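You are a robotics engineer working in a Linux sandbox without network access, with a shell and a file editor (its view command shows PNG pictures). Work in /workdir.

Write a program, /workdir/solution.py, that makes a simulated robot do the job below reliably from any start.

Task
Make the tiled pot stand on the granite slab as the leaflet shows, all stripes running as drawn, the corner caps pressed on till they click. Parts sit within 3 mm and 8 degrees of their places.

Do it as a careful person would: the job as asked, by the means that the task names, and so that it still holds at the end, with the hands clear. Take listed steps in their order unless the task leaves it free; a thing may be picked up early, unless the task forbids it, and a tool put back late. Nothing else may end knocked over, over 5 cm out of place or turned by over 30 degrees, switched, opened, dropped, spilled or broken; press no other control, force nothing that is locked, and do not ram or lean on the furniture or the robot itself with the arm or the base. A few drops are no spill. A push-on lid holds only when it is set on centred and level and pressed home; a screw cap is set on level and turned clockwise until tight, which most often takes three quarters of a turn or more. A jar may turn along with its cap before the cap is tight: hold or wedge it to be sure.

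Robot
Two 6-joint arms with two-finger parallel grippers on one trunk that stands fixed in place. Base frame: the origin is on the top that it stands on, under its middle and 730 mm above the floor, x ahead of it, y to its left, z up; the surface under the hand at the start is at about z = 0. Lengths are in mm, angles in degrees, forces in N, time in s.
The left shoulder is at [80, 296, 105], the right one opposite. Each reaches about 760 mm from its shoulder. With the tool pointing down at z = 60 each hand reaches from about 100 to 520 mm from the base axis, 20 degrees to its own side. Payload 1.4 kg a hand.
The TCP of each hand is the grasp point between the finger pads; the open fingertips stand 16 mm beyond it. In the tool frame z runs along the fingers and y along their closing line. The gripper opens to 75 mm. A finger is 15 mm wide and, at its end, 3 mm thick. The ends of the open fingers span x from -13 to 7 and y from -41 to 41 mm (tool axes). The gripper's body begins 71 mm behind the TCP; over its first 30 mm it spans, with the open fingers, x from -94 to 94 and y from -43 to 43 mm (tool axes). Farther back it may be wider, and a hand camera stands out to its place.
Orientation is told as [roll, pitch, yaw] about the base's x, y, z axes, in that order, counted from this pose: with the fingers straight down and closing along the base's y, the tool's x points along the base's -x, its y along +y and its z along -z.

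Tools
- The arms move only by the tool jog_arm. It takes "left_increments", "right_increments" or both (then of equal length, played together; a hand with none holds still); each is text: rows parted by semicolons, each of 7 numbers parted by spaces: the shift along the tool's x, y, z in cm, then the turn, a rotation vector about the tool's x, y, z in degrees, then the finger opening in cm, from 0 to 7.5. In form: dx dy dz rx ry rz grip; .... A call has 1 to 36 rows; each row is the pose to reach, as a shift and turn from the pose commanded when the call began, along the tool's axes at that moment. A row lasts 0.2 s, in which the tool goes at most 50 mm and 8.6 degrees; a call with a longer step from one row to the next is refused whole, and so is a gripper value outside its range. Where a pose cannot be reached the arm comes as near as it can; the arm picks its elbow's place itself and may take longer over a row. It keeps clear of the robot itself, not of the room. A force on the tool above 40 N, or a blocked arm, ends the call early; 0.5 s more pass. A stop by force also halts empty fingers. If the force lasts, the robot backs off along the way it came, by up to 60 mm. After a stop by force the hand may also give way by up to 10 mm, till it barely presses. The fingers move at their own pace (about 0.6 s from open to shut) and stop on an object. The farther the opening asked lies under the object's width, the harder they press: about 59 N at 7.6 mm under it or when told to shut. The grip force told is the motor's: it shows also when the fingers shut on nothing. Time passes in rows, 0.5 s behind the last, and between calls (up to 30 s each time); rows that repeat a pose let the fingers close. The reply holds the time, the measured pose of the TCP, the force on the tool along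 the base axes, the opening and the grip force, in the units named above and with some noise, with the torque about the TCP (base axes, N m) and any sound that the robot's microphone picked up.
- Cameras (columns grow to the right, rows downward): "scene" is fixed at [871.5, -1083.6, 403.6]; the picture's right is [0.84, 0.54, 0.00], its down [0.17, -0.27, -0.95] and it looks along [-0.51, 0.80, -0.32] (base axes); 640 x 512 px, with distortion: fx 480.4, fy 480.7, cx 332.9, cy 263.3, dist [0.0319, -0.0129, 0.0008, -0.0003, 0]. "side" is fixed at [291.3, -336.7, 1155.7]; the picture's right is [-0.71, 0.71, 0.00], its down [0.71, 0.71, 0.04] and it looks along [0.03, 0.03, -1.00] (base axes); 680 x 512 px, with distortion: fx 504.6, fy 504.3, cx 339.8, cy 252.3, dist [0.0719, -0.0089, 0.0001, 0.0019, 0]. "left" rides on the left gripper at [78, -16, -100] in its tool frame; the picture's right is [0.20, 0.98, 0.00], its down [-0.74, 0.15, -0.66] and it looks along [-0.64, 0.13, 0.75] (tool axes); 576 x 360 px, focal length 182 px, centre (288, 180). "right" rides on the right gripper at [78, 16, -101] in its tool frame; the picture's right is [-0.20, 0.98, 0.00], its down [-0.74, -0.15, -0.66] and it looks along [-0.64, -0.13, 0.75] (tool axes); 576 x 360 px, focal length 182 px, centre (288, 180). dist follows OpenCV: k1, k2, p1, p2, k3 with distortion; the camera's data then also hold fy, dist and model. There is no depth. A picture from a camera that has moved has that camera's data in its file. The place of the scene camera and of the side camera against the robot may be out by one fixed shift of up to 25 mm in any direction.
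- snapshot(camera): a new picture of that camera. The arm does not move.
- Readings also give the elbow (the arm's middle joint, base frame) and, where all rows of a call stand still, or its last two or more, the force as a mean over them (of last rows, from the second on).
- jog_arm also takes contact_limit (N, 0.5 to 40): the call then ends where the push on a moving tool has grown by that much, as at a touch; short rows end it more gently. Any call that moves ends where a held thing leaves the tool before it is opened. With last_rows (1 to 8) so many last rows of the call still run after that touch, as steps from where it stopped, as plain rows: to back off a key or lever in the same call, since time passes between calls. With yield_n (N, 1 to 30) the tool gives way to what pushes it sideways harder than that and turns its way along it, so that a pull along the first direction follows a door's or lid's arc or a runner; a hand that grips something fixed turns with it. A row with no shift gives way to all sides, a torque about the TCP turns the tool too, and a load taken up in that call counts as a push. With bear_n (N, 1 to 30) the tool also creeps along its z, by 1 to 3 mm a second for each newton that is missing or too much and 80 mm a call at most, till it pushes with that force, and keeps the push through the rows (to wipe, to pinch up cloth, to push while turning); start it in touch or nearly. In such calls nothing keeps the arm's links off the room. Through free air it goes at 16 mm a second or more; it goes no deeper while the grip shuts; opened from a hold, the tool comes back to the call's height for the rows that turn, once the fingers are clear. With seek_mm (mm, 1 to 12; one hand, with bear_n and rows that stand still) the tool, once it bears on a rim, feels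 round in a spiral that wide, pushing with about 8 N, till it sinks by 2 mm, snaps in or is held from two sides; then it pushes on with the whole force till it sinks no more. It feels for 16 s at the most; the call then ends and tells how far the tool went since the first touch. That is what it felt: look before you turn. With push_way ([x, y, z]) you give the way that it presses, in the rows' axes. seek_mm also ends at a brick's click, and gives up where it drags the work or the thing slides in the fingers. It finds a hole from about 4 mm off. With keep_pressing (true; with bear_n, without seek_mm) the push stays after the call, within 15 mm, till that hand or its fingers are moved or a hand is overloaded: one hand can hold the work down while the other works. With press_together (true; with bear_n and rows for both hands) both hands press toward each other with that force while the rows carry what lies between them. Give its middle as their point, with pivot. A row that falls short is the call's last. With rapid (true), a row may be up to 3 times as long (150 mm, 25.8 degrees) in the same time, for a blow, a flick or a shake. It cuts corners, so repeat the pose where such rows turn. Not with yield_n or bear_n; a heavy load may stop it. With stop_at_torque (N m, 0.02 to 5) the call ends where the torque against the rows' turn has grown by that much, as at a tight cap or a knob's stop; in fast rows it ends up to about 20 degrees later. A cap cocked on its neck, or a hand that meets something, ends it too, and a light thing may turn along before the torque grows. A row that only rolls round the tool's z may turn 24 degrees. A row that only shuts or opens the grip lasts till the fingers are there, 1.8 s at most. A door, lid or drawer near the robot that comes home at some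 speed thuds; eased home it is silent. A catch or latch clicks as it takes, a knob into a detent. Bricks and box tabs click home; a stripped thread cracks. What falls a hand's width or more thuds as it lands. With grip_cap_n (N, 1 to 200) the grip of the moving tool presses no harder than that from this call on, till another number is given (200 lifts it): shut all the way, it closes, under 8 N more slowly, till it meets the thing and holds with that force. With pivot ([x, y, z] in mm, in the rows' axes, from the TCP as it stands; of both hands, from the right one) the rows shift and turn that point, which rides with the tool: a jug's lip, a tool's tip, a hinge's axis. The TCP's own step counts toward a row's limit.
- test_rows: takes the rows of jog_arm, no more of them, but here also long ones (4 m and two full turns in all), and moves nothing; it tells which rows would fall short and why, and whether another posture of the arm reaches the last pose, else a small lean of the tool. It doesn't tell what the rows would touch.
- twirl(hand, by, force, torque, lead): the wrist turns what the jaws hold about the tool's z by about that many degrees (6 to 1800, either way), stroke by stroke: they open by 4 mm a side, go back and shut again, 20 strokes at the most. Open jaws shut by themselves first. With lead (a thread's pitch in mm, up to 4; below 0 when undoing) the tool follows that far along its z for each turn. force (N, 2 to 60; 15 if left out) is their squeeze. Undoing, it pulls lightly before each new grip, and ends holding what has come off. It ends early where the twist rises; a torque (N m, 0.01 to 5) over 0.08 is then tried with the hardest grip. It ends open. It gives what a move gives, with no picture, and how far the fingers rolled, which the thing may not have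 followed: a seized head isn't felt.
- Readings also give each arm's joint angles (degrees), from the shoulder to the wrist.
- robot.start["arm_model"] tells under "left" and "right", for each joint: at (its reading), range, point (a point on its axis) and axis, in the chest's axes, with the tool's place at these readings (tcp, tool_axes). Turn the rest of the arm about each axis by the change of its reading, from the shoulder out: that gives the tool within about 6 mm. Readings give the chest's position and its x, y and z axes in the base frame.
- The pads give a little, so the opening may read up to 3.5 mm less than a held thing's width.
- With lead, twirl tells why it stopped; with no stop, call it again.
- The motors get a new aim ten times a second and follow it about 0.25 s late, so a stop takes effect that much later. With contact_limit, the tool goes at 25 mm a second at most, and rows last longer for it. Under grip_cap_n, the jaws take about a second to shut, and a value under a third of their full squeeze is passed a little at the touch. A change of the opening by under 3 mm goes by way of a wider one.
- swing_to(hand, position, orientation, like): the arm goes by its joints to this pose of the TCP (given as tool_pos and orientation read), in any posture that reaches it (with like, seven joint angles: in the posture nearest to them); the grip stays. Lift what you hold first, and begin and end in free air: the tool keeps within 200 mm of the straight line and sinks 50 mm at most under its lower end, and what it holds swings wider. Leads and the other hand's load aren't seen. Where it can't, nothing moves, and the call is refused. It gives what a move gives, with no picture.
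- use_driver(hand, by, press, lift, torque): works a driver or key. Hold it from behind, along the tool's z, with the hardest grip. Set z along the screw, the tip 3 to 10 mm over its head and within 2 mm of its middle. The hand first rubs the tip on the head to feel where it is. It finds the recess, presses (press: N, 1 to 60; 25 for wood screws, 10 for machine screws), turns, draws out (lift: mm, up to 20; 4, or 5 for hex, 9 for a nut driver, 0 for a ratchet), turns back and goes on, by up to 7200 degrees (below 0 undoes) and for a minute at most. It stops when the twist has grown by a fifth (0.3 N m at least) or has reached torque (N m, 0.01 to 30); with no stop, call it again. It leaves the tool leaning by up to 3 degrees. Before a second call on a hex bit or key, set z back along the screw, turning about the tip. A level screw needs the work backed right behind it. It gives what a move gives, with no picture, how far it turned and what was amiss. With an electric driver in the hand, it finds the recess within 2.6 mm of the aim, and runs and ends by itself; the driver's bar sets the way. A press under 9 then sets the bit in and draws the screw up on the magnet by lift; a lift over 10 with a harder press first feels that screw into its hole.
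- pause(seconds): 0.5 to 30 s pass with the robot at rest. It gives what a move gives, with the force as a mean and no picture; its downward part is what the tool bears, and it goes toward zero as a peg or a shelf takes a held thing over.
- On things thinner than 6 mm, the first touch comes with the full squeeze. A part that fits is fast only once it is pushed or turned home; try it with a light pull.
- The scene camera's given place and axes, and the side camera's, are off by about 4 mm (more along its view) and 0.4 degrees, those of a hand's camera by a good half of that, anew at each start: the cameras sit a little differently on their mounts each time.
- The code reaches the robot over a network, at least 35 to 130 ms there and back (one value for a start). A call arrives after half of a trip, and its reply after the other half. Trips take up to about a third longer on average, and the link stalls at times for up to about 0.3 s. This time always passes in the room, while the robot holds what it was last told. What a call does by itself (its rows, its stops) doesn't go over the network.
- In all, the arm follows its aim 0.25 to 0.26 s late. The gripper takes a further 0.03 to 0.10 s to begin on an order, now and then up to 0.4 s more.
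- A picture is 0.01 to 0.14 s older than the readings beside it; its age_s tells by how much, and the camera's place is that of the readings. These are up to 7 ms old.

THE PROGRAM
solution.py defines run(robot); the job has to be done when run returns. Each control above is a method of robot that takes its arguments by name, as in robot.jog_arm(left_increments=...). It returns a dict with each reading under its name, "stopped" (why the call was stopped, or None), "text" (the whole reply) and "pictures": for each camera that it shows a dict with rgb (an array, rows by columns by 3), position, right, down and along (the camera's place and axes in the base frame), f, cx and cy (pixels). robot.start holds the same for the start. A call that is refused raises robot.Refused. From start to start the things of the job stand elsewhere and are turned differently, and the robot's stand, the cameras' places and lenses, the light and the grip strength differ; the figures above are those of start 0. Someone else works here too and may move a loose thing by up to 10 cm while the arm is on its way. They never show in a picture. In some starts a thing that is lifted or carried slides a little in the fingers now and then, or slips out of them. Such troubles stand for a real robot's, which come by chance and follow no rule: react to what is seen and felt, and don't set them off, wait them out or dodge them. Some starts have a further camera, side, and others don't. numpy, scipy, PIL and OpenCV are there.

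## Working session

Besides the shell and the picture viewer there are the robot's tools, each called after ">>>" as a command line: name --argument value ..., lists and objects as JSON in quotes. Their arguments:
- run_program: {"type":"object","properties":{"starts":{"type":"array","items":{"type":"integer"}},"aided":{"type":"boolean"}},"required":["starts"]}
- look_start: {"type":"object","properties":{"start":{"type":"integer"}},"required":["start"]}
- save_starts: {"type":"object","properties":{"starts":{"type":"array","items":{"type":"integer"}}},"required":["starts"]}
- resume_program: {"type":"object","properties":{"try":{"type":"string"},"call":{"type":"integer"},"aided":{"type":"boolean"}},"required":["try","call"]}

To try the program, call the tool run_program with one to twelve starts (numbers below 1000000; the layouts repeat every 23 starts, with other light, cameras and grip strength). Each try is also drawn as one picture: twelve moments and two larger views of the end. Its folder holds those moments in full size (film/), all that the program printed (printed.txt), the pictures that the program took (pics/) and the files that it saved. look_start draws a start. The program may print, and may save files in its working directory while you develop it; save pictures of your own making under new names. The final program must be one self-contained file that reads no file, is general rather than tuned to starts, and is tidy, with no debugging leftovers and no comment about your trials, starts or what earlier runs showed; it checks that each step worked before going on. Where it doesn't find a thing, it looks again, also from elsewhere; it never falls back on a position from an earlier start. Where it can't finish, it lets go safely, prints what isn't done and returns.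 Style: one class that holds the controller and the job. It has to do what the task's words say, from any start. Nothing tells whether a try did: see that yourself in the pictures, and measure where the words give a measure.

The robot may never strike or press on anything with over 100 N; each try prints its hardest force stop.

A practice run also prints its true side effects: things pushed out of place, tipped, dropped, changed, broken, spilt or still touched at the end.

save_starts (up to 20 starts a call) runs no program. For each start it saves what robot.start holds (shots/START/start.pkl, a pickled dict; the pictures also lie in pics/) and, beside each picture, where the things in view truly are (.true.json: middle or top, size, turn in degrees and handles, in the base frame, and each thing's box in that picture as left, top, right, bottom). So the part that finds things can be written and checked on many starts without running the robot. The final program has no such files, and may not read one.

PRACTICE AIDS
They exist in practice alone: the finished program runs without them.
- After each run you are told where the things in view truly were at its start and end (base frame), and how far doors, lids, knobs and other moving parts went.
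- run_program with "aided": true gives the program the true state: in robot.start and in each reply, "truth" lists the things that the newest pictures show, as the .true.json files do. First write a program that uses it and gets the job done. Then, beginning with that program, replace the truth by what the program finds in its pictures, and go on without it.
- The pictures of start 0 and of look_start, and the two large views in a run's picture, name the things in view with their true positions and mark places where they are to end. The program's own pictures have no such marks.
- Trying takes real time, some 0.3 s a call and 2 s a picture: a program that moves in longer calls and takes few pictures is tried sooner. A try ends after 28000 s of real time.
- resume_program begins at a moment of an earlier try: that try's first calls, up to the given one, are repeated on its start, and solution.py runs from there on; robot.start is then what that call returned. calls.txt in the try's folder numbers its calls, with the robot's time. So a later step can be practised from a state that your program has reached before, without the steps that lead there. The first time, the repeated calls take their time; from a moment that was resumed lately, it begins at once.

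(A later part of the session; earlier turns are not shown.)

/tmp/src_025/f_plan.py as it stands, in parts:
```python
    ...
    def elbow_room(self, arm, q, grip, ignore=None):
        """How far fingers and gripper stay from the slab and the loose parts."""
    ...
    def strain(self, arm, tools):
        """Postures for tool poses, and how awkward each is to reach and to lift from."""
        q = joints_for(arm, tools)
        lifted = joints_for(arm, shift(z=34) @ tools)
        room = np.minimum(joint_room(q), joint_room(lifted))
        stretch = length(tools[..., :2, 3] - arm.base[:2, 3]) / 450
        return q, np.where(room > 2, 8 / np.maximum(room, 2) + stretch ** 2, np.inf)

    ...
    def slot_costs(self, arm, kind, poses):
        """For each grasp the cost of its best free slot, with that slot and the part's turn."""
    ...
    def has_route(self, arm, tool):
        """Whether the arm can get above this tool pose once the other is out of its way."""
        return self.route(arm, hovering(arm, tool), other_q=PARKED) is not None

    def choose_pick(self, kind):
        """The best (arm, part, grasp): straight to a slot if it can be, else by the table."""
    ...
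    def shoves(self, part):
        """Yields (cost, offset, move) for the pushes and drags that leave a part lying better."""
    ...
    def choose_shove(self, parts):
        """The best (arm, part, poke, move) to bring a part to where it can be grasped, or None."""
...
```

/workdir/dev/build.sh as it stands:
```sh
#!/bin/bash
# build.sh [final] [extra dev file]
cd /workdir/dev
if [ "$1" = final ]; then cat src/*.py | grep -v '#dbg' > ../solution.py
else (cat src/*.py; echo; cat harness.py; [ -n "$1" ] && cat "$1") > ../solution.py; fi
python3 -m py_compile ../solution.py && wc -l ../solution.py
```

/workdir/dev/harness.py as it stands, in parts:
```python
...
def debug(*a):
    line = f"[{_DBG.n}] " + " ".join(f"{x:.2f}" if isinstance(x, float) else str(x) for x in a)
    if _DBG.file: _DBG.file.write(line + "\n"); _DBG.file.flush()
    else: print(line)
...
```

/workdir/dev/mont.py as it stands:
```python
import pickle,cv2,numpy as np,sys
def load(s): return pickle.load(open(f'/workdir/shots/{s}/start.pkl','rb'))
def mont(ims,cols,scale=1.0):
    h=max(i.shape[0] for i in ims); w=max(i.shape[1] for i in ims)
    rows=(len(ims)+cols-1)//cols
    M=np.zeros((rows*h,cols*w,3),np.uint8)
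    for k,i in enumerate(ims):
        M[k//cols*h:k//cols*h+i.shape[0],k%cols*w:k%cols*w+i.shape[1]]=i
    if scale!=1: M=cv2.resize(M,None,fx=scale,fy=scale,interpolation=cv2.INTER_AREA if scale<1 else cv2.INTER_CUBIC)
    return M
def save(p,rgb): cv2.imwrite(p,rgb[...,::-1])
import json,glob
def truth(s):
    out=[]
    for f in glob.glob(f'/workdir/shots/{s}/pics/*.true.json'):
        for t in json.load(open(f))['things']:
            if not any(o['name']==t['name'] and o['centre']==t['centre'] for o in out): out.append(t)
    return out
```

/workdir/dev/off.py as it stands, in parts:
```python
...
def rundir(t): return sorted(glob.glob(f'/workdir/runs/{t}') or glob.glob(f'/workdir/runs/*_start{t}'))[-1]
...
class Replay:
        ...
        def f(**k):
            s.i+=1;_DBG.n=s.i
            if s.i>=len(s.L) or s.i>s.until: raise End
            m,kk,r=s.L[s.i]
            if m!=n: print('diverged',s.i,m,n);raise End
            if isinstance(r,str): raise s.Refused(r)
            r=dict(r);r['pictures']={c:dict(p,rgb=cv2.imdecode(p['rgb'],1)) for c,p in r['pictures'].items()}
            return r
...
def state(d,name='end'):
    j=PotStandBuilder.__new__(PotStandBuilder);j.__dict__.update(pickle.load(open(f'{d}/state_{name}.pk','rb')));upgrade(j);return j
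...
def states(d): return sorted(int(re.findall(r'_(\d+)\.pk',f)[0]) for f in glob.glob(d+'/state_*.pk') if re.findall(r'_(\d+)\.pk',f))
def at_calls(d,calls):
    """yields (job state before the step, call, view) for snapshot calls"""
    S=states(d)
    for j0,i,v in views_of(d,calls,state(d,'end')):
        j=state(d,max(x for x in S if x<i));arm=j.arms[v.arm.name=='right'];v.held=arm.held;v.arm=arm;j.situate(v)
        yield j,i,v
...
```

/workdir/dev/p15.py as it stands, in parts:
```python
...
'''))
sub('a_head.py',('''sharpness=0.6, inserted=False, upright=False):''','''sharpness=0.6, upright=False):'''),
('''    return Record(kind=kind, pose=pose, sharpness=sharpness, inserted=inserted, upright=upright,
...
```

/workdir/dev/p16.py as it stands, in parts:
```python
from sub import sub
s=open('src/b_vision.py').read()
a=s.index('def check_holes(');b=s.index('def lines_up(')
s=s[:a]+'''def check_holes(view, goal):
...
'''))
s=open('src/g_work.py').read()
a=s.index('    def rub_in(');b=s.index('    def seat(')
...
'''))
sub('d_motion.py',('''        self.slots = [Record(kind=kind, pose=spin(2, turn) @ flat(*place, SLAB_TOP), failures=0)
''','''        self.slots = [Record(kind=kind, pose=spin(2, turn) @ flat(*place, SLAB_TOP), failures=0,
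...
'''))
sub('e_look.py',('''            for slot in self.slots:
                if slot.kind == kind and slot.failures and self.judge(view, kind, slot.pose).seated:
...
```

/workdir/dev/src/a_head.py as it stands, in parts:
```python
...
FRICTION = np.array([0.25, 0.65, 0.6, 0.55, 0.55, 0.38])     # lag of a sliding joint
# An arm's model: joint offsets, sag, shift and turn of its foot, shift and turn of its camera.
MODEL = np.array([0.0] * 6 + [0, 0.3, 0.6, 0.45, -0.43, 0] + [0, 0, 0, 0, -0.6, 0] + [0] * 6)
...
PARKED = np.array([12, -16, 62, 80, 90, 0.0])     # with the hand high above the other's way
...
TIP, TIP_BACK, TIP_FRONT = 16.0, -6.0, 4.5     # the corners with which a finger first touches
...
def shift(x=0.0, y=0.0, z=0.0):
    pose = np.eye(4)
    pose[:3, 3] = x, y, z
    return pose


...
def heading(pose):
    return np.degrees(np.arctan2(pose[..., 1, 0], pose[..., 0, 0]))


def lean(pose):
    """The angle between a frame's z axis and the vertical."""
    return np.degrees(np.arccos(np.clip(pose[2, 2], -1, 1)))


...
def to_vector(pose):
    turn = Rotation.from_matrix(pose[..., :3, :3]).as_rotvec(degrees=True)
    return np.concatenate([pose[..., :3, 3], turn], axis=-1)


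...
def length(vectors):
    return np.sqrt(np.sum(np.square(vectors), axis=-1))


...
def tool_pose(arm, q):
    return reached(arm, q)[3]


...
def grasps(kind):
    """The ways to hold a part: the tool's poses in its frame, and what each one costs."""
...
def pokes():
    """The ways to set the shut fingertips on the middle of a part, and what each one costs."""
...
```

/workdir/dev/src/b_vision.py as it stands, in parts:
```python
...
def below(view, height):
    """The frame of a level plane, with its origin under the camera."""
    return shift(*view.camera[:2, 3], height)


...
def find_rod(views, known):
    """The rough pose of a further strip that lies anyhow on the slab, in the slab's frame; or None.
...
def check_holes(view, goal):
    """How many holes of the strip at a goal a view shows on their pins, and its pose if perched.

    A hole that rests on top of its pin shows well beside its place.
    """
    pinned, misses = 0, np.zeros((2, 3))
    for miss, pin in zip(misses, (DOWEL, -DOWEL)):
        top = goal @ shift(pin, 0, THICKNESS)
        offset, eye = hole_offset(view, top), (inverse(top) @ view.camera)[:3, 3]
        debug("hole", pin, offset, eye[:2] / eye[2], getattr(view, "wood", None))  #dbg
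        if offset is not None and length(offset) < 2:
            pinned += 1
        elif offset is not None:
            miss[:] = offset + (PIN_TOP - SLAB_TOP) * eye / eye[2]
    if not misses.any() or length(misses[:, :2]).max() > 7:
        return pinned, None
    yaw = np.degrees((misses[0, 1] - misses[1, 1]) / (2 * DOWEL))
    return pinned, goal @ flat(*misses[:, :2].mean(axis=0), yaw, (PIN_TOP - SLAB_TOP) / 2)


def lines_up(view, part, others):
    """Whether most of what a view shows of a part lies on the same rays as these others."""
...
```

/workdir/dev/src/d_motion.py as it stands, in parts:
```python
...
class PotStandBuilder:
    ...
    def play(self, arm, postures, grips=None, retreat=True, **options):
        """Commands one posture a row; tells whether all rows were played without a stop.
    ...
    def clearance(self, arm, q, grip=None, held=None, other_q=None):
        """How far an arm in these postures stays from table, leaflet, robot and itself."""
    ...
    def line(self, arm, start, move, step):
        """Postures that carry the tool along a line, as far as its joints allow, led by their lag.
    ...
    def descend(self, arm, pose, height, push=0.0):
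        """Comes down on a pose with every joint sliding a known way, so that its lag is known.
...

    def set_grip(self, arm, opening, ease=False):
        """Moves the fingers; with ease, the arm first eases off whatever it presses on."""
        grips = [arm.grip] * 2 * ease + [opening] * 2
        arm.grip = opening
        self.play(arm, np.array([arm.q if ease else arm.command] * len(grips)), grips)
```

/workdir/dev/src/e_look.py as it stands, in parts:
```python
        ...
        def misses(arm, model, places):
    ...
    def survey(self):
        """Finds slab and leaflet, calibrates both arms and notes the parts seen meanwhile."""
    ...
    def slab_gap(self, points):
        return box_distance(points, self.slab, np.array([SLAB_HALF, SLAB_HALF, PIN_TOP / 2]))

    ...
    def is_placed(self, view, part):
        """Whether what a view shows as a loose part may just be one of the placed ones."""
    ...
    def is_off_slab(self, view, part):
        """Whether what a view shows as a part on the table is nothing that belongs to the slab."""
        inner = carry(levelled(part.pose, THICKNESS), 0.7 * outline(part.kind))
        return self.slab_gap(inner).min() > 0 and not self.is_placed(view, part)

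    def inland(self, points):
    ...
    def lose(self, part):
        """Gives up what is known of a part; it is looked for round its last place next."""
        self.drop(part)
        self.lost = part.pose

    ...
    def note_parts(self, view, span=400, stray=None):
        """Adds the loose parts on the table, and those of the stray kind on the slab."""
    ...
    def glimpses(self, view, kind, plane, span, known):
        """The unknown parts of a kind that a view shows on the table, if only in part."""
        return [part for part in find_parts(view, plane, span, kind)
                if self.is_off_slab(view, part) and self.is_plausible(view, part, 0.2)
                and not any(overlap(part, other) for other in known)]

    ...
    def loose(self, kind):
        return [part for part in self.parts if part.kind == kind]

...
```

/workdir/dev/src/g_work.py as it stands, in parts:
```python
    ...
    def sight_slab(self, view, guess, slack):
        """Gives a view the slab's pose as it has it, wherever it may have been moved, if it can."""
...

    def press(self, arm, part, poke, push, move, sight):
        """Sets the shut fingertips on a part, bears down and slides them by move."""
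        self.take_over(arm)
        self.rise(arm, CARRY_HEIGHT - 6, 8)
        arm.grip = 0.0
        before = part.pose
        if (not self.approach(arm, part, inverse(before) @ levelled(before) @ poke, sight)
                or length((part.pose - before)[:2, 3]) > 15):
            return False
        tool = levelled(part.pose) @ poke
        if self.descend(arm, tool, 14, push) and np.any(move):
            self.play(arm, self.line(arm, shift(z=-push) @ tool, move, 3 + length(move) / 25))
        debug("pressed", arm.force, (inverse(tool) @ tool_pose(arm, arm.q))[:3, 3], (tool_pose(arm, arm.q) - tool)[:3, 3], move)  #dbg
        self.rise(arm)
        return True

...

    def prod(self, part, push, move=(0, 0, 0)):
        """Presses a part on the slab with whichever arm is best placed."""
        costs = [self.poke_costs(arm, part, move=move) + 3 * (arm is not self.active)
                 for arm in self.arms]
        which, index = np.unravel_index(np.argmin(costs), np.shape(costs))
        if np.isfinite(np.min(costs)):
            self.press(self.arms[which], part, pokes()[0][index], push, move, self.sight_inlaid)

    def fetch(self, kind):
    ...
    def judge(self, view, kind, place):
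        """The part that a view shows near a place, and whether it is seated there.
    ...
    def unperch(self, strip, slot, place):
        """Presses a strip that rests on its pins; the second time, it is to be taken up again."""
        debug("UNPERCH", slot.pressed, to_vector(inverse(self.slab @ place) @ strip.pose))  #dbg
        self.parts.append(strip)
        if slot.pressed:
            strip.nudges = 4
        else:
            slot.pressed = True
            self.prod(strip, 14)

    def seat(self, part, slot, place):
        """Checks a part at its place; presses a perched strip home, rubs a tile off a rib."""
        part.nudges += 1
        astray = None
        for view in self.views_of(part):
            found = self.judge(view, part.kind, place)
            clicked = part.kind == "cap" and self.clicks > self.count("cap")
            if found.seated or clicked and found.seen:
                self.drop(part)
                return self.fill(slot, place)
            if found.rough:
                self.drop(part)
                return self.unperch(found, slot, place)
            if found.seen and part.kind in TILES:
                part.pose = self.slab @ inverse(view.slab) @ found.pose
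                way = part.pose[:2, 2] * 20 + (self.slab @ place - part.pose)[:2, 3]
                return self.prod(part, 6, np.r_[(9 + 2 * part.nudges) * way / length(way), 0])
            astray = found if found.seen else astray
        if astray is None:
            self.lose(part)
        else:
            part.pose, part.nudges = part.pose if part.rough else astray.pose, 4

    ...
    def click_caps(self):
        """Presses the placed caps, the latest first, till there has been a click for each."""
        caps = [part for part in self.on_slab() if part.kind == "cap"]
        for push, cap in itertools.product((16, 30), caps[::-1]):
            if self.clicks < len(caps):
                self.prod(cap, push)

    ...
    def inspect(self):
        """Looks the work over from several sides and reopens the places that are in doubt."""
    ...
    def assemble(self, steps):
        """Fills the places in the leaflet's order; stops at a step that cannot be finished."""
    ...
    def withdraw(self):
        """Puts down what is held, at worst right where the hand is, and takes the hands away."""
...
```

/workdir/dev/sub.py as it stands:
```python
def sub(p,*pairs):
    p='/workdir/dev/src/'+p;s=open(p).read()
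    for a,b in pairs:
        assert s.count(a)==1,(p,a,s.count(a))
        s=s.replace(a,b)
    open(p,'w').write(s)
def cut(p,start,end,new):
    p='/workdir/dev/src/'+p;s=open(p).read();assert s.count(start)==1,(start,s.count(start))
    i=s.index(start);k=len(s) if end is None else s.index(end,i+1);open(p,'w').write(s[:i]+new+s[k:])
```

```bash
cd /workdir/dev; cp -r src /tmp/src_027; cat > p17.py <<'E'
from sub import sub
sub('a_head.py',('''# An arm's model: joint''','''SOFTNESS = np.array([0.75, 0.75, 0.75, 5, 5, 5])             # degrees to the newton metre
# An arm's model: joint'''))
sub('d_motion.py',('''    def set_grip(self''','''    def bear_down(self, arm, force):
        """Presses straight down for a moment, by leading each soft joint as its torque needs.

        A command that merely lay deeper would make tilted fingers skid.
        """
        tips = tool_pose(arm, arm.q + np.eye(7, 6)) @ (0, 0, TIP, 1)
        torques = force * (tips[6, 2] - tips[:6, 2]) / np.radians(1000)
        shares = np.interp(range(1, 15), (0, 6, 9, 14), (0, 1, 1, 0))
        self.play(arm, arm.command + np.outer(shares[:9], torques * SOFTNESS)); debug("BEAR", force, arm.force, torques * SOFTNESS, ((tool_pose(arm, arm.q) @ (0, 0, TIP, 1)) - tips[6])[:3], float(180 - lean(tool_pose(arm, arm.q)))); shares = shares[9:] - 1  #dbg
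        self.play(arm, arm.command + np.outer(shares, torques * SOFTNESS))

    def set_grip(self'''))
sub('g_work.py',('''    def press(self, arm, part, poke, push, move, sight):
        """Sets the shut fingertips on a part, bears down and slides them by move."""''','''    def press(self, arm, part, poke, push, move, sight, force=0):
        """Sets the shut fingertips on a part, then bears down with a force or slides by move."""'''),
('''        if self.descend(arm, tool, 14, push) and np.any(move):
            self.play(arm, self.line(arm, shift(z=-push) @ tool, move, 3 + length(move) / 25))
''','''        landed = self.descend(arm, tool, 14, push)
        if landed and force:
            self.bear_down(arm, force)
            self.failed_picks.append((arm, tool))      # a further press is to come another way
        elif landed:
            self.play(arm, self.line(arm, shift(z=-push) @ tool, move, 3 + length(move) / 25))
'''),
('''    def prod(self, part, push, move=(0, 0, 0)):''','''    def prod(self, part, push, move=(0, 0, 0), force=0):'''),
('''            self.press(self.arms[which], part, pokes()[0][index], push, move, self.sight_inlaid)
''','''            poke = pokes()[0][index]
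            self.press(self.arms[which], part, poke, push, move, self.sight_inlaid, force)
'''),
('''        """Presses a strip that rests on its pins; the second time, it is to be taken up again."""''',
 '''        """Presses a strip that rests on its pins once, if it is near; else it is to be taken up."""'''),
('''        if slot.pressed:
''','''        if slot.pressed or length((strip.pose - self.slab @ place)[:2, 3]) > 3:
'''),
('self.prod(strip, 14)','self.prod(strip, 3, force=7)'),
('''        for push, cap in itertools.product((16, 30), caps[::-1]):
            if self.clicks < len(caps):
                self.prod(cap, push)''','''        for cap, force in itertools.product(caps[::-1], (10, 16)):
            if self.clicks < len(caps):
                self.prod(cap, 3, force=force)'''))
sub('b_vision.py',('''    A hole that rests on top of its pin shows well beside its place.
''','''    A hole that rests on top of its pin shows well beside its place; both show far aside
    if the strip has tipped off the pins and leans on them.
'''),
('''    if not misses.any() or length''','''    if misses[:, 1].prod() > 45 and abs(eye[1]) < eye[2] / 2:
        return pinned, goal @ shift(0, 6 * np.sign(misses[0, 1]), 1.5)
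    if not misses.any() or length'''))
sub('e_look.py',('''        return self.slab_gap(inner).min() > 0 and not self.is_placed(view, part)
''','''        tried = [Record(kind="strip", pose=self.slab @ slot.pose) for slot in self.slots
                 if slot.kind == part.kind == "strip" and slot.failures]
        return (self.slab_gap(inner).min() > 0 and not self.is_placed(view, part)
                and not lines_up(view, part, tried))
'''))
E
PYTHONPATH=. python3 p17.py; cat > t123.py <<'E'
from off import *
d=rundir(sys.argv[1]);calls=[int(c) for c in sys.argv[2].split(',')]
V=[]
for j,i,v in at_calls(d,calls):
    if not j.sight_slab(v,j.slab,6): continue
    V.append(v);j.parts=[p for p in j.parts if p.kind!='strip']
    j.note_parts(v,300,'strip')
    print('>>',i,[p.pose[:3,3].round() for p in j.loose('strip')],[p.pose[:2,3].round() for p in j.glimpses(v,'strip',below(v,0),520,j.parts)],[(f.rough,f.pose[:3,3].round()) for s in j.slots if s.kind=='strip' and s.failures for f in [j.judge(v,'strip',s.pose)]])
r=find_rod(V,j.placed);print('>> rod',r is not None and (j.slab@r)[:3,3])
E
python3 t123.py 027_start218 480,731,734,736,738,740,795,852 | grep -E ">>|rod"; python3 t123.py 027_start208 329,332,377,380,430,433,435,437,439 | grep -E ">>|rod"; ./v.sh 027_start208 545 680 'descend|held|\] slab|hole|JUDGE|search' | head -70
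```

```text
>> 480 [] [] [(False, array([465., 209.,  19.]))]
>> 731 [] [] [(False, array([458., 217.,  23.]))]
>> 734 [] [] [(False, array([468., 213.,  18.]))]
>> 736 [] [] [(False, array([469., 212.,  20.]))]
>> 738 [] [] [(False, array([465., 209.,  20.]))]
>> 740 [] [] [(False, array([465., 210.,  18.]))]
>> 795 [] [] [(False, array([465., 210.,  18.]))]
>> 852 [] [] [(False, array([465., 210.,  18.]))]
[852] rod [94.35  0.45 24.15 89.67 -0.06 37.71] 0.76
>> rod [467.54 212.62  18.65]
>> 329 [] [] [(True, array([478., 101.,  17.]))]
>> 332 [] [] [(False, array([474., 104.,  17.]))]
>> 377 [] [] [(True, array([478., 100.,  18.]))]
>> 380 [] [] [(False, array([475., 104.,  18.]))]
>> 430 [] [] [(True, array([478., 101.,  18.]))]
>> 433 [] [] [(False, array([475., 104.,  18.]))]
>> 435 [] [] [(False, array([472., 110.,  22.]))]
>> 437 [] [] [(False, array([476., 106.,  19.]))]
>> 439 [] [] [(False, array([472., 102.,  17.]))]
[439] rod [ -0.08 -95.85  23.1  179.52  -1.38 126.68] 0.80
>> rod [477.57 101.79  17.6 ]
[546] near []
[546] glimpse strip [477.43 82.02] None
[548] slab [0.32 1.38 1.29 0.46 0.03 0.28] 677 0.88 
[550] slab [-0.24 -0.58 1.88 -0.05 -0.33 -0.24] 572 0.84 
[552] slab [0.2 -0.24 -0.07 0.24 0.34 0.05] 555 0.83 
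[552] rod [-0.01 -95.9 23.85 -0.01 0.19 52.37] 0.79
[555] slab [-1.15 -1.01 0.18 -0.17 0.05 -0.1] 584 0.87 
[557] slab [1.4 1.53 2.1 -0.04 -0.18 0.08] 614 0.85 
[559] slab [0.15 0.04 -0.66 0.13 -0.23 0.1] 599 0.86 
[559] slab sought (array([0.17, 0.05, -0.69, 0.14, -0.26, 0.09]), np.int64(602), np.float64(0.8674351585014409), 
[564] slab [-0.5 -0.91 0.45 0.14 -0.28 -0.19] 578 0.90 
[567] slab [0.58 -0.03 0.81 -0.47 0.07 0.3] 604 0.87 
[567] slab sought (array([0.59, -0.04, 0.83, -0.51, 0.08, 0.31]), np.int64(604), np.float64(0.874095513748191), 
[569] slab [-1.46 0.25 0.46 0.13 0.15 -0.48] 594 0.89 
[571] slab [0.15 0.5 1.13 -0.44 0.27 0.38] 521 0.82 
[573] slab [1.01 0.52 1.54 0.46 0.31 -0.05] 580 0.85 
[573] rod [0.37 -95.69 24.28 0.15 0.35 50.74] 0.83
[576] slab [-1.37 -1.82 0.5 -0.44 0.13 -0.13] 615 0.89 
[576] slab sought (array([-1.36, -1.81, 0.52, -0.47, 0.14, -0.13]), np.int64(590), np.float64(0.889894419306184), 
[579] slab [0.87 1.9 1.41 0.63 0.25 0.1] 567 0.83 
[581] slab [-0.37 -1.61 0.7 0.3 0.04 -0.18] 574 0.89 
[586] slab [1.58 0.93 1.21 0.15 0.06 0.24] 522 0.88 
[586] shove strip left [512.74 115.52] [-15.19 -58.05 0.] 0.00 [0. 0. 11.]
[589] part strip [-27.27 -6.33 0.33 0.04 -0.02 6.76] z 0.46 0.27 0.20
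[589] near []
[632] slab [-1.75 -1.54 1.09 -0.19 -0.02 -0.15] 581 0.88 
[635] slab [0.52 0.82 0.82 0.14 -0.28 0.01] 592 0.89 
[635] slab sought (array([0.53, 0.82, 0.81, 0.16, -0.28, 0.01]), np.int64(594), np.float64(0.8959276018099548), 
[637] slab [-0.15 1.19 0.62 0.55 0.12 0.01] 677 0.88 
[639] slab [0.24 -0.53 2.03 -0.02 -0.38 -0.02] 560 0.82 
[641] slab [-0.2 -0.38 -0.32 0.24 0.33 0.06] 553 0.83 
[641] rod [0.43 -95.99 23.51 180.44 0.41 -52.58] 0.78
[644] slab [-1.01 -0.9 0.05 -0.21 0.03 -0.11] 580 0.86 
[646] slab [0.3 0.57 0.76 -0.24 0.23 0.11] 625 0.87 
[648] slab [1.43 0.87 0.23 0.13 -0.23 0.12] 587 0.85 
[648] slab sought (array([1.44, 0.88, 0.21, 0.15, -0.25, 0.12]), np.int64(588), np.float64(0.8497109826589595), 
[653] slab [-1.22 -0.53 1.1 0.28 -0.12 -0.27] 516 0.88 
[653] shove strip left [510.16 113.73] [-15.64 -57.92 0.] 20.00 [0. 0. 11.96]
[655] part strip [-28.11 5.21 -3.48 -0.14 -0.3 -0.02] z -2.61 0.69 0.25
[655] near []
```

```bash
cd /workdir/dev; cat > t124.py <<'E'
from off import *
np.set_printoptions(linewidth=200,suppress=True,precision=1)
d=rundir('027_start208');print([s for s in states(d) if 540<s<660])
j=state(d,552);p=j.loose('strip');print([(x.pose[:3,3],heading(x.pose),x.rough) for x in p],j.slab[:3,3],heading(j.slab),j.leaflet[:3,3]);p=p[0]
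poses,c=grasps('strip')
for arm in j.arms:
    q,st=j.strain(arm,p.pose@poses);ok=np.isfinite(st)
    room=j.clearance(arm,q[ok],25,other_q=PARKED);near=j.elbow_room(arm,q[ok],25,p)
    for P,a,b,qq in zip(poses[ok],room,near,q[ok]):
        if a>-15: print(arm.name,round(-np.degrees(np.arcsin(P[2,0]))),P[0,3].round(),round(a,1),round(b,1),qq, j.has_route(arm,p.pose@P))
    print(list(zip(*[x if i else x for i,x in enumerate([j.slot_costs(arm,'strip',poses)[0]])]))[:0], np.isfinite(j.slot_costs(arm,'strip',poses)[0]).sum())
print(j.choose_pick('strip'));print([(round(c,1),m) for c,o,m in j.shoves(p)]);print(j.choose_shove([p]))
print([(x.kind,x.pose[:3,3]) for x in j.parts])
E
python3 t124.py
```

```text
[552, 559, 573, 581, 586, 589, 641, 648, 653, 655]
[(array([478.5, 102.6,  16.8]), np.float64(44.76393477780234), np.True_)] [411.  170.7   0. ] 44.77780198211573 [530. -10.   0.]
left 0 -1.0 52.5 9.3 [21.5 49.9 52.3 74.2 90.5 63.9] True
left 0 -29.0 52.4 9.4 [24.7 46.4 58.5 71.5 90.4 67. ] True
left 0 -63.0 52.4 9.5 [28.7 43.1 64.2 69.1 90.4 71.1] True
left 12 -2.0 52.4 8.5 [ 25.8  43.8  61.9  66.5 101.7  67.7] True
left 12 26.0 52.5 8.4 [ 22.6  46.7  56.9  68.  101.5  64.5] True
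left 12 -30.0 52.4 8.6 [ 29.1  41.5  65.7  65.6 101.9  71.1] True
left 12 60.0 52.5 8.3 [ 18.9  51.3  48.5  71.  101.2  60.8] True
left 12 -64.0 52.4 8.7 [ 33.3  39.4  69.1  65.2 102.1  75.4] True
left -12 -61.0 52.4 8.9 [24.5 48.5 57.8 74.7 79.2 66.4] True
left 22 -4.0 52.4 7.8 [ 29.5  40.2  68.3  61.3 111.6  70.7] True
left 22 24.0 52.4 7.7 [ 26.2  42.2  65.1  61.3 111.2  67.2] True
left 22 -32.0 52.4 7.9 [ 33.   38.8  70.6  61.8 111.9  74.4] True
left 22 58.0 52.5 7.6 [ 22.3  45.3  59.9  62.  110.7  63.1] True
left 22 -66.0 52.4 8.0 [ 37.3  37.7  72.3  62.8 112.2  79. ] True
left 31 -5.0 52.4 7.1 [ 33.   38.2  73.1  57.3 120.7  73.3] True
left 31 23.0 52.4 7.0 [ 29.5  39.4  71.3  56.  120.2  69.4] True
left 31 -33.0 52.4 7.2 [ 36.5  37.5  74.2  59.  121.   77.4] True
left 31 57.0 52.4 6.9 [ 25.4  41.5  67.9  55.1 119.5  64.8] True
left 31 -67.0 52.4 7.3 [ 41.   37.2  74.5  61.6 121.3  82.5] True
left 39 -7.0 43.3 6.4 [ 36.   37.3  76.7  54.3 128.9  75.7] True
left 39 21.0 43.2 6.3 [ 32.4  37.9  75.9  51.8 128.3  71.3] True
left 39 -35.0 43.4 6.5 [ 39.6  37.2  76.8  57.3 129.2  80.3] True
left 39 55.0 43.1 6.2 [ 28.3  39.2  74.   49.4 127.5  66.1] True
left 39 -69.0 43.5 6.6 [ 44.1  37.7  75.8  61.3 129.5  86. ] True
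left 0 1.0 52.4 9.3 [  31.7   41.3   67.3   67.8   90.3 -105.9] True
left 0 29.0 52.4 9.2 [  28.3   43.4   63.7   69.3   90.4 -109.4] True
left 0 -27.0 52.4 9.4 [  35.2   39.7   70.    66.8   90.3 -102.4] True
left 0 63.0 52.4 9.1 [  24.3   46.8   57.8   71.8   90.4 -113.4] True
left 0 -61.0 52.4 8.1 [ 39.6  38.4  72.1  65.9  90.2 -98. ] True
left 12 2.0 52.4 8.5 [  27.2   45.7   58.5   76.2   78.9 -110.9] True
left 12 -26.0 52.4 8.6 [  30.5   43.    63.1   73.5   78.7 -107.5] True
left 12 -60.0 52.4 8.7 [  34.8   40.5   67.3   71.    78.4 -103.1] True
left -12 -1.0 52.4 8.7 [  36.2   39.1   73.8   61.4  102.2 -101.6] True
left -12 27.0 52.4 8.6 [  32.6   40.3   71.9   61.4  102.1 -105.3] True
left -12 -29.0 52.4 8.8 [ 39.8  38.3  74.9  61.7 102.3 -97.9] True
left -12 61.0 52.4 8.5 [  28.5   42.3   68.4   62.   101.9 -109.5] True
left -12 -63.0 52.4 7.3 [ 44.3  38.   75.3  62.5 102.3 -93.4] True
left 22 -58.0 52.4 8.0 [  30.9   43.9   62.1   76.5   69.  -108. ] True
left -24 -3.0 52.4 7.9 [ 40.4  38.9  78.7  56.3 114.3 -97.7] True
left -24 25.0 52.4 7.8 [  36.8   39.3   78.1   54.9  114.1 -101.7] True
left -24 -31.0 52.4 8.0 [ 44.1  38.9  78.5  58.  114.4 -93.7] True
left -24 59.0 52.4 7.7 [  32.4   40.3   76.4   53.7  113.8 -106.4] True
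left -24 -65.0 52.4 5.3 [ 48.6  39.5  77.4  60.5 114.3 -88.8] True
left -33 -4.0 43.2 7.3 [ 43.2  39.9  81.4  53.2 123.4 -94.9] True
left -33 24.0 43.1 7.2 [ 39.5  39.8  81.7  50.7 123.3 -99.3] True
left -33 -32.0 43.3 7.4 [ 46.9  40.5  80.4  56.  123.4 -90.5] True
left -33 58.0 43.0 7.1 [  35.1   40.2   81.2   48.   122.9 -104.5] True
left -33 -66.0 43.4 2.2 [ 51.4  41.7  78.1  59.8 123.2 -85.2] True
[] 36
right 22 -66.0 59.7 8.0 [42.8 49.5 53.8 55.8 89.5 -1.3] True
right 31 -5.0 59.7 7.1 [42.9 58.5 39.8 51.7 89.4 -1. ] True
right 31 -33.0 59.7 7.2 [42.9 48.3 58.6 43.2 89.3 -1.1] True
right 31 -67.0 59.7 7.3 [42.8 39.3 74.2 36.6 89.3 -1.1] True
right 39 -7.0 43.3 6.4 [42.9 47.6 63.4 31.  89.2 -0.9] True
right 39 21.0 43.2 6.3 [43.  56.5 47.1 38.4 89.3 -0.8] True
right 39 -35.0 43.4 6.5 [42.8 40.5 75.8 25.8 89.2 -0.9] True
right 39 -69.0 43.5 6.6 [42.7 32.9 88.3 20.9 89.1 -1. ] True
[] 4
[0] choose strip left [478.5 102.6] tilt 12.00 -93.35
(namespace(name='left', side=1, finger_mount=array([[  0.2,  -0.7,  -0.6,  78.3],
       [  1. ,   0.2,   0.1, -15.8],
       [ -0. ,  -0.7,   0.8, -99.8],
       [  0. ,   0. ,   0. ,   1. ]]), grip=0.0, lag=array([[0.2, 0.7, 0.4, 0.6, 0.7, 0.4],
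       [0.2, 0.7, 0.6, 0.5, 0.6, 0.4]]), held=None, sights=[namespace(q=array([  35.1,   -9.6,  104.9,   83.7,   89.8, -109.4]), pose=array([[   0.1,   -1. ,   -0. ,  130. ],
       [  -0.7,   -0.1,    0.7, -152.8],
       [  -0.7,   -0. ,   -0.7,  201.7],
       [   0. ,    0. ,    0. ,    1. ]]), place=0, weight=array([[ 1.2,  0. ,  0. ,  0. ,  0. ,  0. ],
       [-0. ,  1.2,  0. ,  0. ,  0. ,  0. ],
       [-0. , -0. ,  1.2,  0. ,  0. ,  0. ],
       [-0. , -0.1, -0.1,  6.1,  0. ,  0. ],
       [ 0. ,  0. ,  0.1,  0.4,  5.3,  0. ],
       [ 0. , -0. ,  0. ,  0.4,  0.6,  7.1]])), namespace(q=array([ 35.1,  -9.7, 104.7,  83.9,  89.8, -55.1]), pose=array([[  0.9,  -0.5,  -0. , 157.5],
       [ -0.4,  -0.7,   0.6, -34. ],
       [ -0.3,  -0.5,  -0.8, 305.1],
       [  0. ,   0. ,   0. ,   1. ]]), place=0, weight=array([[ 1.2,  0. ,  0. ,  0. ,  0. ,  0. ],
       [ 0. ,  1.2,  0. ,  0. ,  0. ,  0. ],
       [ 0. , -0.1,  1.2,  0. ,  0. ,  0. ],
       [ 0. , -0.1, -0. ,  6.7,  0. ,  0. ],
       [ 0. , -0.1, -0.1,  0.1,  5.7,  0. ],
       [-0. ,  0. ,  0. , -0.3,  0.8,  7.1]])), namespace(q=array([ 35. ,  -9.9, 104.8,  83.8,  89.7,  54.5]), pose=array([[   0.2,    1. ,    0.1, -116.5],
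       [   0.8,   -0.2,    0.6,   36.9],
       [   0.6,   -0.1,   -0.8,  373.8],
       [   0. ,    0. ,    0. ,    1. ]]), place=1, weight=array([[ 1.1,  0. ,  0. ,  0. ,  0. ,  0. ],
       [ 0.1,  1.2,  0. ,  0. ,  0. ,  0. ],
       [ 0.2, -0.1,  1.1,  0. ,  0. ,  0. ],
       [ 0.2, -0.2, -0.2,  4. ,  0. ,  0. ],
       [ 0.1, -0.1, -0.1, -1.2,  4.8,  0. ],
       [-0. , -0. , -0. , -1.4,  1.1,  5.8]])), namespace(q=array([ 35.2,  -9.9, 105. ,  83.8,  89.8, 109.8]), pose=array([[  -0.7,    0.7,    0. , -186.8],
       [   0.6,    0.5,    0.7,  -75.8],
       [   0.5,    0.5,   -0.7,  266.4],
       [   0. ,    0. ,    0. ,    1. ]]), place=2, weight=array([[ 1.2,  0. ,  0. ,  0. ,  0. ,  0. ],
       [ 0. ,  1.2,  0. ,  0. ,  0. ,  0. ],
       [ 0. , -0. ,  1.2,  0. ,  0. ,  0. ],
       [ 0. , -0. , -0.1,  6.5,  0. ,  0. ],
       [ 0. , -0. , -0. , -0.1,  6.9,  0. ],
       [ 0. , -0. , -0. , -0.4,  0.3,  7.3]])), namespace(q=array([ 33.6,  -9.9, 122.1,  19.1, 103.7,  53.8]), pose=array([[  0.2,   0.8,  -0.6, 120.5],
       [  0.4,   0.5,   0.8, -62. ],
       [  0.9,  -0.4,  -0.2, 207.5],
       [  0. ,   0. ,   0. ,   1. ]]), place=2, weight=array([[ 1.2,  0. ,  0. ,  0. ,  0. ,  0. ],
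       [-0. ,  1.2,  0. ,  0. ,  0. ,  0. ],
       [ 0. ,  0. ,  1.2,  0. ,  0. ,  0. ],
       [ 0. ,  0. , -0. ,  7.1,  0. ,  0. ],
       [ 0. ,  0. , -0. , -0.1,  7.2,  0. ],
       [ 0. , -0. , -0. , -0.4, -0. ,  7.4]])), namespace(q=array([ 36.7,  14.9,  90.7,  55.2, 109.5,  47.2]), pose=array([[  0.3,   0.9,  -0.1,  59.3],
       [  0.4,  -0.1,   0.9, -74.6],
       [  0.9,  -0.3,  -0.4, 221.6],
       [  0. ,   0. ,   0. ,   1. ]]), place=2, weight=array([[ 1.2,  0. ,  0. ,  0. ,  0. ,  0. ],
       [-0. ,  1.2,  0. ,  0. ,  0. ,  0. ],
       [ 0. ,  0. ,  1.2,  0. ,  0. ,  0. ],
       [-0. ,  0. ,  0. ,  7. ,  0. ,  0. ],
       [ 0. ,  0. , -0. , -0. ,  7.2,  0. ],
       [ 0. , -0. , -0. , -0.4, -0.1,  7.3]])), namespace(q=array([  1.5,  -6.3, 112.1,  31.9,  71.3, -77.7]), pose=array([[   0.8,   -0.3,    0.5, -149.2],
       [  -0.5,   -0.1,    0.9,  -83. ],
       [  -0.2,   -1. ,   -0.2,  229.5],
       [   0. ,    0. ,    0. ,    1. ]]), place=2, weight=array([[ 1.2,  0. ,  0. ,  0. ,  0. ,  0. ],
       [-0. ,  1.2,  0. ,  0. ,  0. ,  0. ],
       [-0. , -0. ,  1.2,  0. ,  0. ,  0. ],
       [-0. , -0. , -0. ,  7.1,  0. ,  0. ],
       [ 0. ,  0. ,  0. ,  0.2,  7. ,  0. ],
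       [-0. , -0. , -0. ,  0.1,  0.5,  7.3]])), namespace(q=array([  6.1,  10. , 105.5,  40.5,  65.7,  70.3]), pose=array([[ -0.5,   0.8,  -0.4,  58.1],
       [  0.7,   0.6,   0.3, -29.5],
       [  0.5,  -0.1,  -0.9, 221.2],
       [  0. ,   0. ,   0. ,   1. ]]), place=2, weight=array([[ 1.2,  0. ,  0. ,  0. ,  0. ,  0. ],
       [ 0. ,  1.2,  0. ,  0. ,  0. ,  0. ],
       [-0. ,  0. ,  1.2,  0. ,  0. ,  0. ],
       [-0. ,  0. , -0. ,  6.1,  0. ,  0. ],
       [ 0. ,  0. ,  0. ,  0.4,  6.4,  0. ],
       [-0. , -0. , -0. ,  0. , -0. ,  7.5]])), namespace(q=array([ -0.6,  27.4,  60.7,  75.8,  74.6, 104.8]), pose=array([[ -1. ,   0.3,  -0.1, 125.1],
       [  0.2,   0.9,   0.4, -70.9],
       [  0.2,   0.3,  -0.9, 298.3],
       [  0. ,   0. ,   0. ,   1. ]]), place=2, weight=array([[ 1.2,  0. ,  0. ,  0. ,  0. ,  0. ],
       [ 0. ,  1.2,  0. ,  0. ,  0. ,  0. ],
       [-0. ,  0. ,  1.2,  0. ,  0. ,  0. ],
       [ 0. , -0. ,  0.1,  5.6,  0. ,  0. ],
       [ 0. , -0. ,  0.2, -0.3,  5.3,  0. ],
       [-0. , -0. , -0. ,  0.6, -0. ,  7.2]])), namespace(q=array([  45. ,   17.4,   69.8,   69.1,  106.5, -108. ]), pose=array([[  -0.1,   -0.9,    0.3, -160.2],
       [  -0.9,    0.2,    0.4, -124.5],
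       [  -0.4,   -0.3,   -0.9,  268.1],
       [   0. ,    0. ,    0. ,    1. ]]), place=2, weight=array([[ 1.2,  0. ,  0. ,  0. ,  0. ,  0. ],
       [-0. ,  1.2,  0. ,  0. ,  0. ,  0. ],
       [ 0. ,  0. ,  1.2,  0. ,  0. ,  0. ],
       [-0. , -0. ,  0.1,  5.3,  0. ,  0. ],
       [ 0. ,  0. , -0. , -0.1,  5.2,  0. ],
       [-0. ,  0. ,  0. , -0.1, -0.6,  7.3]]))], unsure=False, q=array([  4. ,  12.6,  85.3,  58.5,  83.3, -67.6]), angles=[3.9, 12.7, 0.0, 85.2, 58.7, 83.2, -67.7], opening=0.3, force=array([-1.1, -0.2, -0.9]), model=array([-0.7, -0.1, -0.2,  3.6, -0.9,  1.7,  0. ,  0.3,  0.4,  0.4, -0.5,  0. ,  6.9,  2. , -4.8, -0. , -0.8,  0. ,  0. ,  0. ,  0.2, -0.3,  0. , -0. ]), base=array([[  1. ,  -0. ,  -0. ,  66.9],
       [  0. ,   1. ,   0. , 302. ],
       [  0. ,  -0. ,   1. , 100.2],
       [  0. ,   0. ,   0. ,   1. ]]), mount=array([[  0.2,  -0.7,  -0.6,  78.2],
       [  1. ,   0.2,   0.1, -16.4],
       [ -0. ,  -0.7,   0.8, -99.6],
       [  0. ,   0. ,   0. ,   1. ]]), command=array([  3.8,  13.6,  84.4,  59.1,  82.9, -67.1])), namespace(kind='strip', pose=array([[  0.7,  -0.7,   0. , 478.5],
       [  0.7,   0.7,   0. , 102.6],
       [ -0. ,   0. ,   1. ,  16.8],
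       [  0. ,   0. ,   0. ,   1. ]]), sharpness=0.6, upright=False, rough=np.True_, nudges=0, inserted=False), array([[ 1. , -0. ,  0.2, -1. ],
       [-0. , -1. , -0. ,  0. ],
       [ 0.2,  0. , -1. , 20.9],
       [ 0. ,  0. ,  0. ,  1. ]]))
[(np.float64(12.4), array([9.1, 9.1, 0. ])), (np.float64(12.4), array([ 3.4, 12.4,  0. ])), (np.float64(12.4), array([-3.3, 12.4,  0. ])), (np.float64(12.4), array([-9.1,  9.1,  0. ])), (np.float64(12.4), array([-12.4,   3.4,   0. ])), (np.float64(12.4), array([-12.4,  -3.3,   0. ])), (np.float64(12.4), array([-9.1, -9.1,  0. ])), (np.float64(8.9), array([-15.8, -57.9,   0. ])), (np.float64(5.5), array([ 13.1, -49.7,   0. ])), (np.float64(6.8), array([ 30.2, -30.4,   0. ])), (np.float64(8.3), array([33.1, -9. ,  0. ])), (np.float64(10.6), array([41.4, 10.9,  0. ]))]
(namespace(name='left', side=1, finger_mount=array([[  0.2,  -0.7,  -0.6,  78.3],
       [  1. ,   0.2,   0.1, -15.8],
       [ -0. ,  -0.7,   0.8, -99.8],
       [  0. ,   0. ,   0. ,   1. ]]), grip=0.0, lag=array([[0.2, 0.7, 0.4, 0.6, 0.7, 0.4],
       [0.2, 0.7, 0.6, 0.5, 0.6, 0.4]]), held=None, sights=[namespace(q=array([  35.1,   -9.6,  104.9,   83.7,   89.8, -109.4]), pose=array([[   0.1,   -1. ,   -0. ,  130. ],
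       [  -0.7,   -0.1,    0.7, -152.8],
       [  -0.7,   -0. ,   -0.7,  201.7],
       [   0. ,    0. ,    0. ,    1. ]]), place=0, weight=array([[ 1.2,  0. ,  0. ,  0. ,  0. ,  0. ],
       [-0. ,  1.2,  0. ,  0. ,  0. ,  0. ],
       [-0. , -0. ,  1.2,  0. ,  0. ,  0. ],
       [-0. , -0.1, -0.1,  6.1,  0. ,  0. ],
       [ 0. ,  0. ,  0.1,  0.4,  5.3,  0. ],
       [ 0. , -0. ,  0. ,  0.4,  0.6,  7.1]])), namespace(q=array([ 35.1,  -9.7, 104.7,  83.9,  89.8, -55.1]), pose=array([[  0.9,  -0.5,  -0. , 157.5],
       [ -0.4,  -0.7,   0.6, -34. ],
       [ -0.3,  -0.5,  -0.8, 305.1],
       [  0. ,   0. ,   0. ,   1. ]]), place=0, weight=array([[ 1.2,  0. ,  0. ,  0. ,  0. ,  0. ],
       [ 0. ,  1.2,  0. ,  0. ,  0. ,  0. ],
       [ 0. , -0.1,  1.2,  0. ,  0. ,  0. ],
       [ 0. , -0.1, -0. ,  6.7,  0. ,  0. ],
       [ 0. , -0.1, -0.1,  0.1,  5.7,  0. ],
       [-0. ,  0. ,  0. , -0.3,  0.8,  7.1]])), namespace(q=array([ 35. ,  -9.9, 104.8,  83.8,  89.7,  54.5]), pose=array([[   0.2,    1. ,    0.1, -116.5],
       [   0.8,   -0.2,    0.6,   36.9],
       [   0.6,   -0.1,   -0.8,  373.8],
       [   0. ,    0. ,    0. ,    1. ]]), place=1, weight=array([[ 1.1,  0. ,  0. ,  0. ,  0. ,  0. ],
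       [ 0.1,  1.2,  0. ,  0. ,  0. ,  0. ],
       [ 0.2, -0.1,  1.1,  0. ,  0. ,  0. ],
       [ 0.2, -0.2, -0.2,  4. ,  0. ,  0. ],
       [ 0.1, -0.1, -0.1, -1.2,  4.8,  0. ],
       [-0. , -0. , -0. , -1.4,  1.1,  5.8]])), namespace(q=array([ 35.2,  -9.9, 105. ,  83.8,  89.8, 109.8]), pose=array([[  -0.7,    0.7,    0. , -186.8],
       [   0.6,    0.5,    0.7,  -75.8],
       [   0.5,    0.5,   -0.7,  266.4],
       [   0. ,    0. ,    0. ,    1. ]]), place=2, weight=array([[ 1.2,  0. ,  0. ,  0. ,  0. ,  0. ],
       [ 0. ,  1.2,  0. ,  0. ,  0. ,  0. ],
       [ 0. , -0. ,  1.2,  0. ,  0. ,  0. ],
       [ 0. , -0. , -0.1,  6.5,  0. ,  0. ],
       [ 0. , -0. , -0. , -0.1,  6.9,  0. ],
       [ 0. , -0. , -0. , -0.4,  0.3,  7.3]])), namespace(q=array([ 33.6,  -9.9, 122.1,  19.1, 103.7,  53.8]), pose=array([[  0.2,   0.8,  -0.6, 120.5],
       [  0.4,   0.5,   0.8, -62. ],
       [  0.9,  -0.4,  -0.2, 207.5],
       [  0. ,   0. ,   0. ,   1. ]]), place=2, weight=array([[ 1.2,  0. ,  0. ,  0. ,  0. ,  0. ],
       [-0. ,  1.2,  0. ,  0. ,  0. ,  0. ],
       [ 0. ,  0. ,  1.2,  0. ,  0. ,  0. ],
       [ 0. ,  0. , -0. ,  7.1,  0. ,  0. ],
       [ 0. ,  0. , -0. , -0.1,  7.2,  0. ],
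       [ 0. , -0. , -0. , -0.4, -0. ,  7.4]])), namespace(q=array([ 36.7,  14.9,  90.7,  55.2, 109.5,  47.2]), pose=array([[  0.3,   0.9,  -0.1,  59.3],
       [  0.4,  -0.1,   0.9, -74.6],
       [  0.9,  -0.3,  -0.4, 221.6],
       [  0. ,   0. ,   0. ,   1. ]]), place=2, weight=array([[ 1.2,  0. ,  0. ,  0. ,  0. ,  0. ],
       [-0. ,  1.2,  0. ,  0. ,  0. ,  0. ],
       [ 0. ,  0. ,  1.2,  0. ,  0. ,  0. ],
       [-0. ,  0. ,  0. ,  7. ,  0. ,  0. ],
       [ 0. ,  0. , -0. , -0. ,  7.2,  0. ],
       [ 0. , -0. , -0. , -0.4, -0.1,  7.3]])), namespace(q=array([  1.5,  -6.3, 112.1,  31.9,  71.3, -77.7]), pose=array([[   0.8,   -0.3,    0.5, -149.2],
       [  -0.5,   -0.1,    0.9,  -83. ],
       [  -0.2,   -1. ,   -0.2,  229.5],
       [   0. ,    0. ,    0. ,    1. ]]), place=2, weight=array([[ 1.2,  0. ,  0. ,  0. ,  0. ,  0. ],
       [-0. ,  1.2,  0. ,  0. ,  0. ,  0. ],
       [-0. , -0. ,  1.2,  0. ,  0. ,  0. ],
       [-0. , -0. , -0. ,  7.1,  0. ,  0. ],
       [ 0. ,  0. ,  0. ,  0.2,  7. ,  0. ],
       [-0. , -0. , -0. ,  0.1,  0.5,  7.3]])), namespace(q=array([  6.1,  10. , 105.5,  40.5,  65.7,  70.3]), pose=array([[ -0.5,   0.8,  -0.4,  58.1],
       [  0.7,   0.6,   0.3, -29.5],
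       [  0.5,  -0.1,  -0.9, 221.2],
       [  0. ,   0. ,   0. ,   1. ]]), place=2, weight=array([[ 1.2,  0. ,  0. ,  0. ,  0. ,  0. ],
       [ 0. ,  1.2,  0. ,  0. ,  0. ,  0. ],
       [-0. ,  0. ,  1.2,  0. ,  0. ,  0. ],
       [-0. ,  0. , -0. ,  6.1,  0. ,  0. ],
       [ 0. ,  0. ,  0. ,  0.4,  6.4,  0. ],
       [-0. , -0. , -0. ,  0. , -0. ,  7.5]])), namespace(q=array([ -0.6,  27.4,  60.7,  75.8,  74.6, 104.8]), pose=array([[ -1. ,   0.3,  -0.1, 125.1],
       [  0.2,   0.9,   0.4, -70.9],
       [  0.2,   0.3,  -0.9, 298.3],
       [  0. ,   0. ,   0. ,   1. ]]), place=2, weight=array([[ 1.2,  0. ,  0. ,  0. ,  0. ,  0. ],
       [ 0. ,  1.2,  0. ,  0. ,  0. ,  0. ],
       [-0. ,  0. ,  1.2,  0. ,  0. ,  0. ],
       [ 0. , -0. ,  0.1,  5.6,  0. ,  0. ],
       [ 0. , -0. ,  0.2, -0.3,  5.3,  0. ],
       [-0. , -0. , -0. ,  0.6, -0. ,  7.2]])), namespace(q=array([  45. ,   17.4,   69.8,   69.1,  106.5, -108. ]), pose=array([[  -0.1,   -0.9,    0.3, -160.2],
       [  -0.9,    0.2,    0.4, -124.5],
       [  -0.4,   -0.3,   -0.9,  268.1],
       [   0. ,    0. ,    0. ,    1. ]]), place=2, weight=array([[ 1.2,  0. ,  0. ,  0. ,  0. ,  0. ],
       [-0. ,  1.2,  0. ,  0. ,  0. ,  0. ],
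       [ 0. ,  0. ,  1.2,  0. ,  0. ,  0. ],
       [-0. , -0. ,  0.1,  5.3,  0. ,  0. ],
       [ 0. ,  0. , -0. , -0.1,  5.2,  0. ],
       [-0. ,  0. ,  0. , -0.1, -0.6,  7.3]]))], unsure=False, q=array([  4. ,  12.6,  85.3,  58.5,  83.3, -67.6]), angles=[3.9, 12.7, 0.0, 85.2, 58.7, 83.2, -67.7], opening=0.3, force=array([-1.1, -0.2, -0.9]), model=array([-0.7, -0.1, -0.2,  3.6, -0.9,  1.7,  0. ,  0.3,  0.4,  0.4, -0.5,  0. ,  6.9,  2. , -4.8, -0. , -0.8,  0. ,  0. ,  0. ,  0.2, -0.3,  0. , -0. ]), base=array([[  1. ,  -0. ,  -0. ,  66.9],
       [  0. ,   1. ,   0. , 302. ],
       [  0. ,  -0. ,   1. , 100.2],
       [  0. ,   0. ,   0. ,   1. ]]), mount=array([[  0.2,  -0.7,  -0.6,  78.2],
       [  1. ,   0.2,   0.1, -16.4],
       [ -0. ,  -0.7,   0.8, -99.6],
       [  0. ,   0. ,   0. ,   1. ]]), command=array([  3.8,  13.6,  84.4,  59.1,  82.9, -67.1])), namespace(kind='strip', pose=array([[  0.7,  -0.7,   0. , 478.5],
       [  0.7,   0.7,   0. , 102.6],
       [ -0. ,   0. ,   1. ,  16.8],
       [  0. ,   0. ,   0. ,   1. ]]), sharpness=0.6, upright=False, rough=np.True_, nudges=0, inserted=False), array([[-0.7, -0.7,  0. , -0. ],
       [-0.7,  0.7,  0. , -0. ],
       [-0. ,  0. , -1. , 27. ],
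       [ 0. ,  0. ,  0. ,  1. ]]), array([ 13.1, -49.7,   0. ]))
[('cream', array([716.3, 195.3,  -0.3])), ('grey', array([408.8, 443.8,  -0.7])), ('centre', array([366.7, 536.7,  -0.3])), ('cream', array([673.6, 468.3,  -2.4])), ('cream', array([607.2, 402.4,  -1.6])), ('grey', array([622. , 159.7,  -0.5])), ('grey', array([265.2, 287.5,  -1.1])), ('cream', array([508.7, 302.4,  -0.5])), ('grey', array([570.1, 224.2,  -0.6])), ('strip', array([478.5, 102.6,  16.8]))]
```

```bash
cd /workdir/dev; cat > p18.py <<'E'
from sub import sub
sub('g_work.py',('''        if astray is None:
            self.lose(part)''','''        if astray is None and not part.rough:
            self.lose(part)'''))
E
PYTHONPATH=. python3 p18.py; cat > x_tip.py <<'E'
def main(job):
    global STEPS
    rng = np.random.default_rng(int(abs(job.arms[0].q.sum()) * 1000))
    insert, entered, done, costs = job.insert, job.has_entered, [], job.poke_costs
    def biased(arm, place):
        if arm.held.kind == 'strip' and len(done) < 2 and not any(length((place - p)[:2, 3]) < 20 for p in done) and rng.random() < 0.7:
            done.append(place); s = np.sign(place[:2, 1] @ place[:2, 3])
            bias = shift(rng.uniform(-1, 1), s * rng.uniform(2.0, 3.2))
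            debug('INJECT', to_vector(bias))
            job.has_entered = lambda *a: True
            insert(arm, place @ bias); job.has_entered = entered
        else: insert(arm, place)
    least = rng.choice((10, 10, 30))
    def tilted(arm, part, *a, **k):
        c = costs(arm, part, *a, **k)
        if part.kind == 'cap' and not a: c = c + 40 * np.array([180 - lean(p) < least for p in pokes()[0]])
        return c
    job.insert, job.poke_costs = biased, tilted
    STEPS = STEPS[:2]
    job.slots = [s for s in job.slots if s.kind in STEPS]
    try:
        job.survey(); job.assemble(STEPS); job.inspect(); job.assemble(STEPS)
    except Exception: print(_tb.format_exc())
    print('clicks', job.clicks, 'left', len(job.slots))
    job.withdraw()
E
grep -n "STEPS" src/*.py | cut -c1-110; sed -i 's/^    global STEPS$//; s/    STEPS = STEPS\[:2\]/    steps = STEPS[:2]/; s/if s.kind in STEPS/if s.kind in steps/; s/assemble(STEPS)/assemble(steps)/g' x_tip.py; ./build.sh x_tip.py
```

```text
src/a_head.py:23:STEPS = ("cap", "strip", "centre", "grey", "cream")
src/g_work.py:555:            for steps in (STEPS[:2], STEPS):           # once the tiles are in, no strip com
src/g_work.py:565:        for kind in STEPS:
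2565 ../solution.py
```

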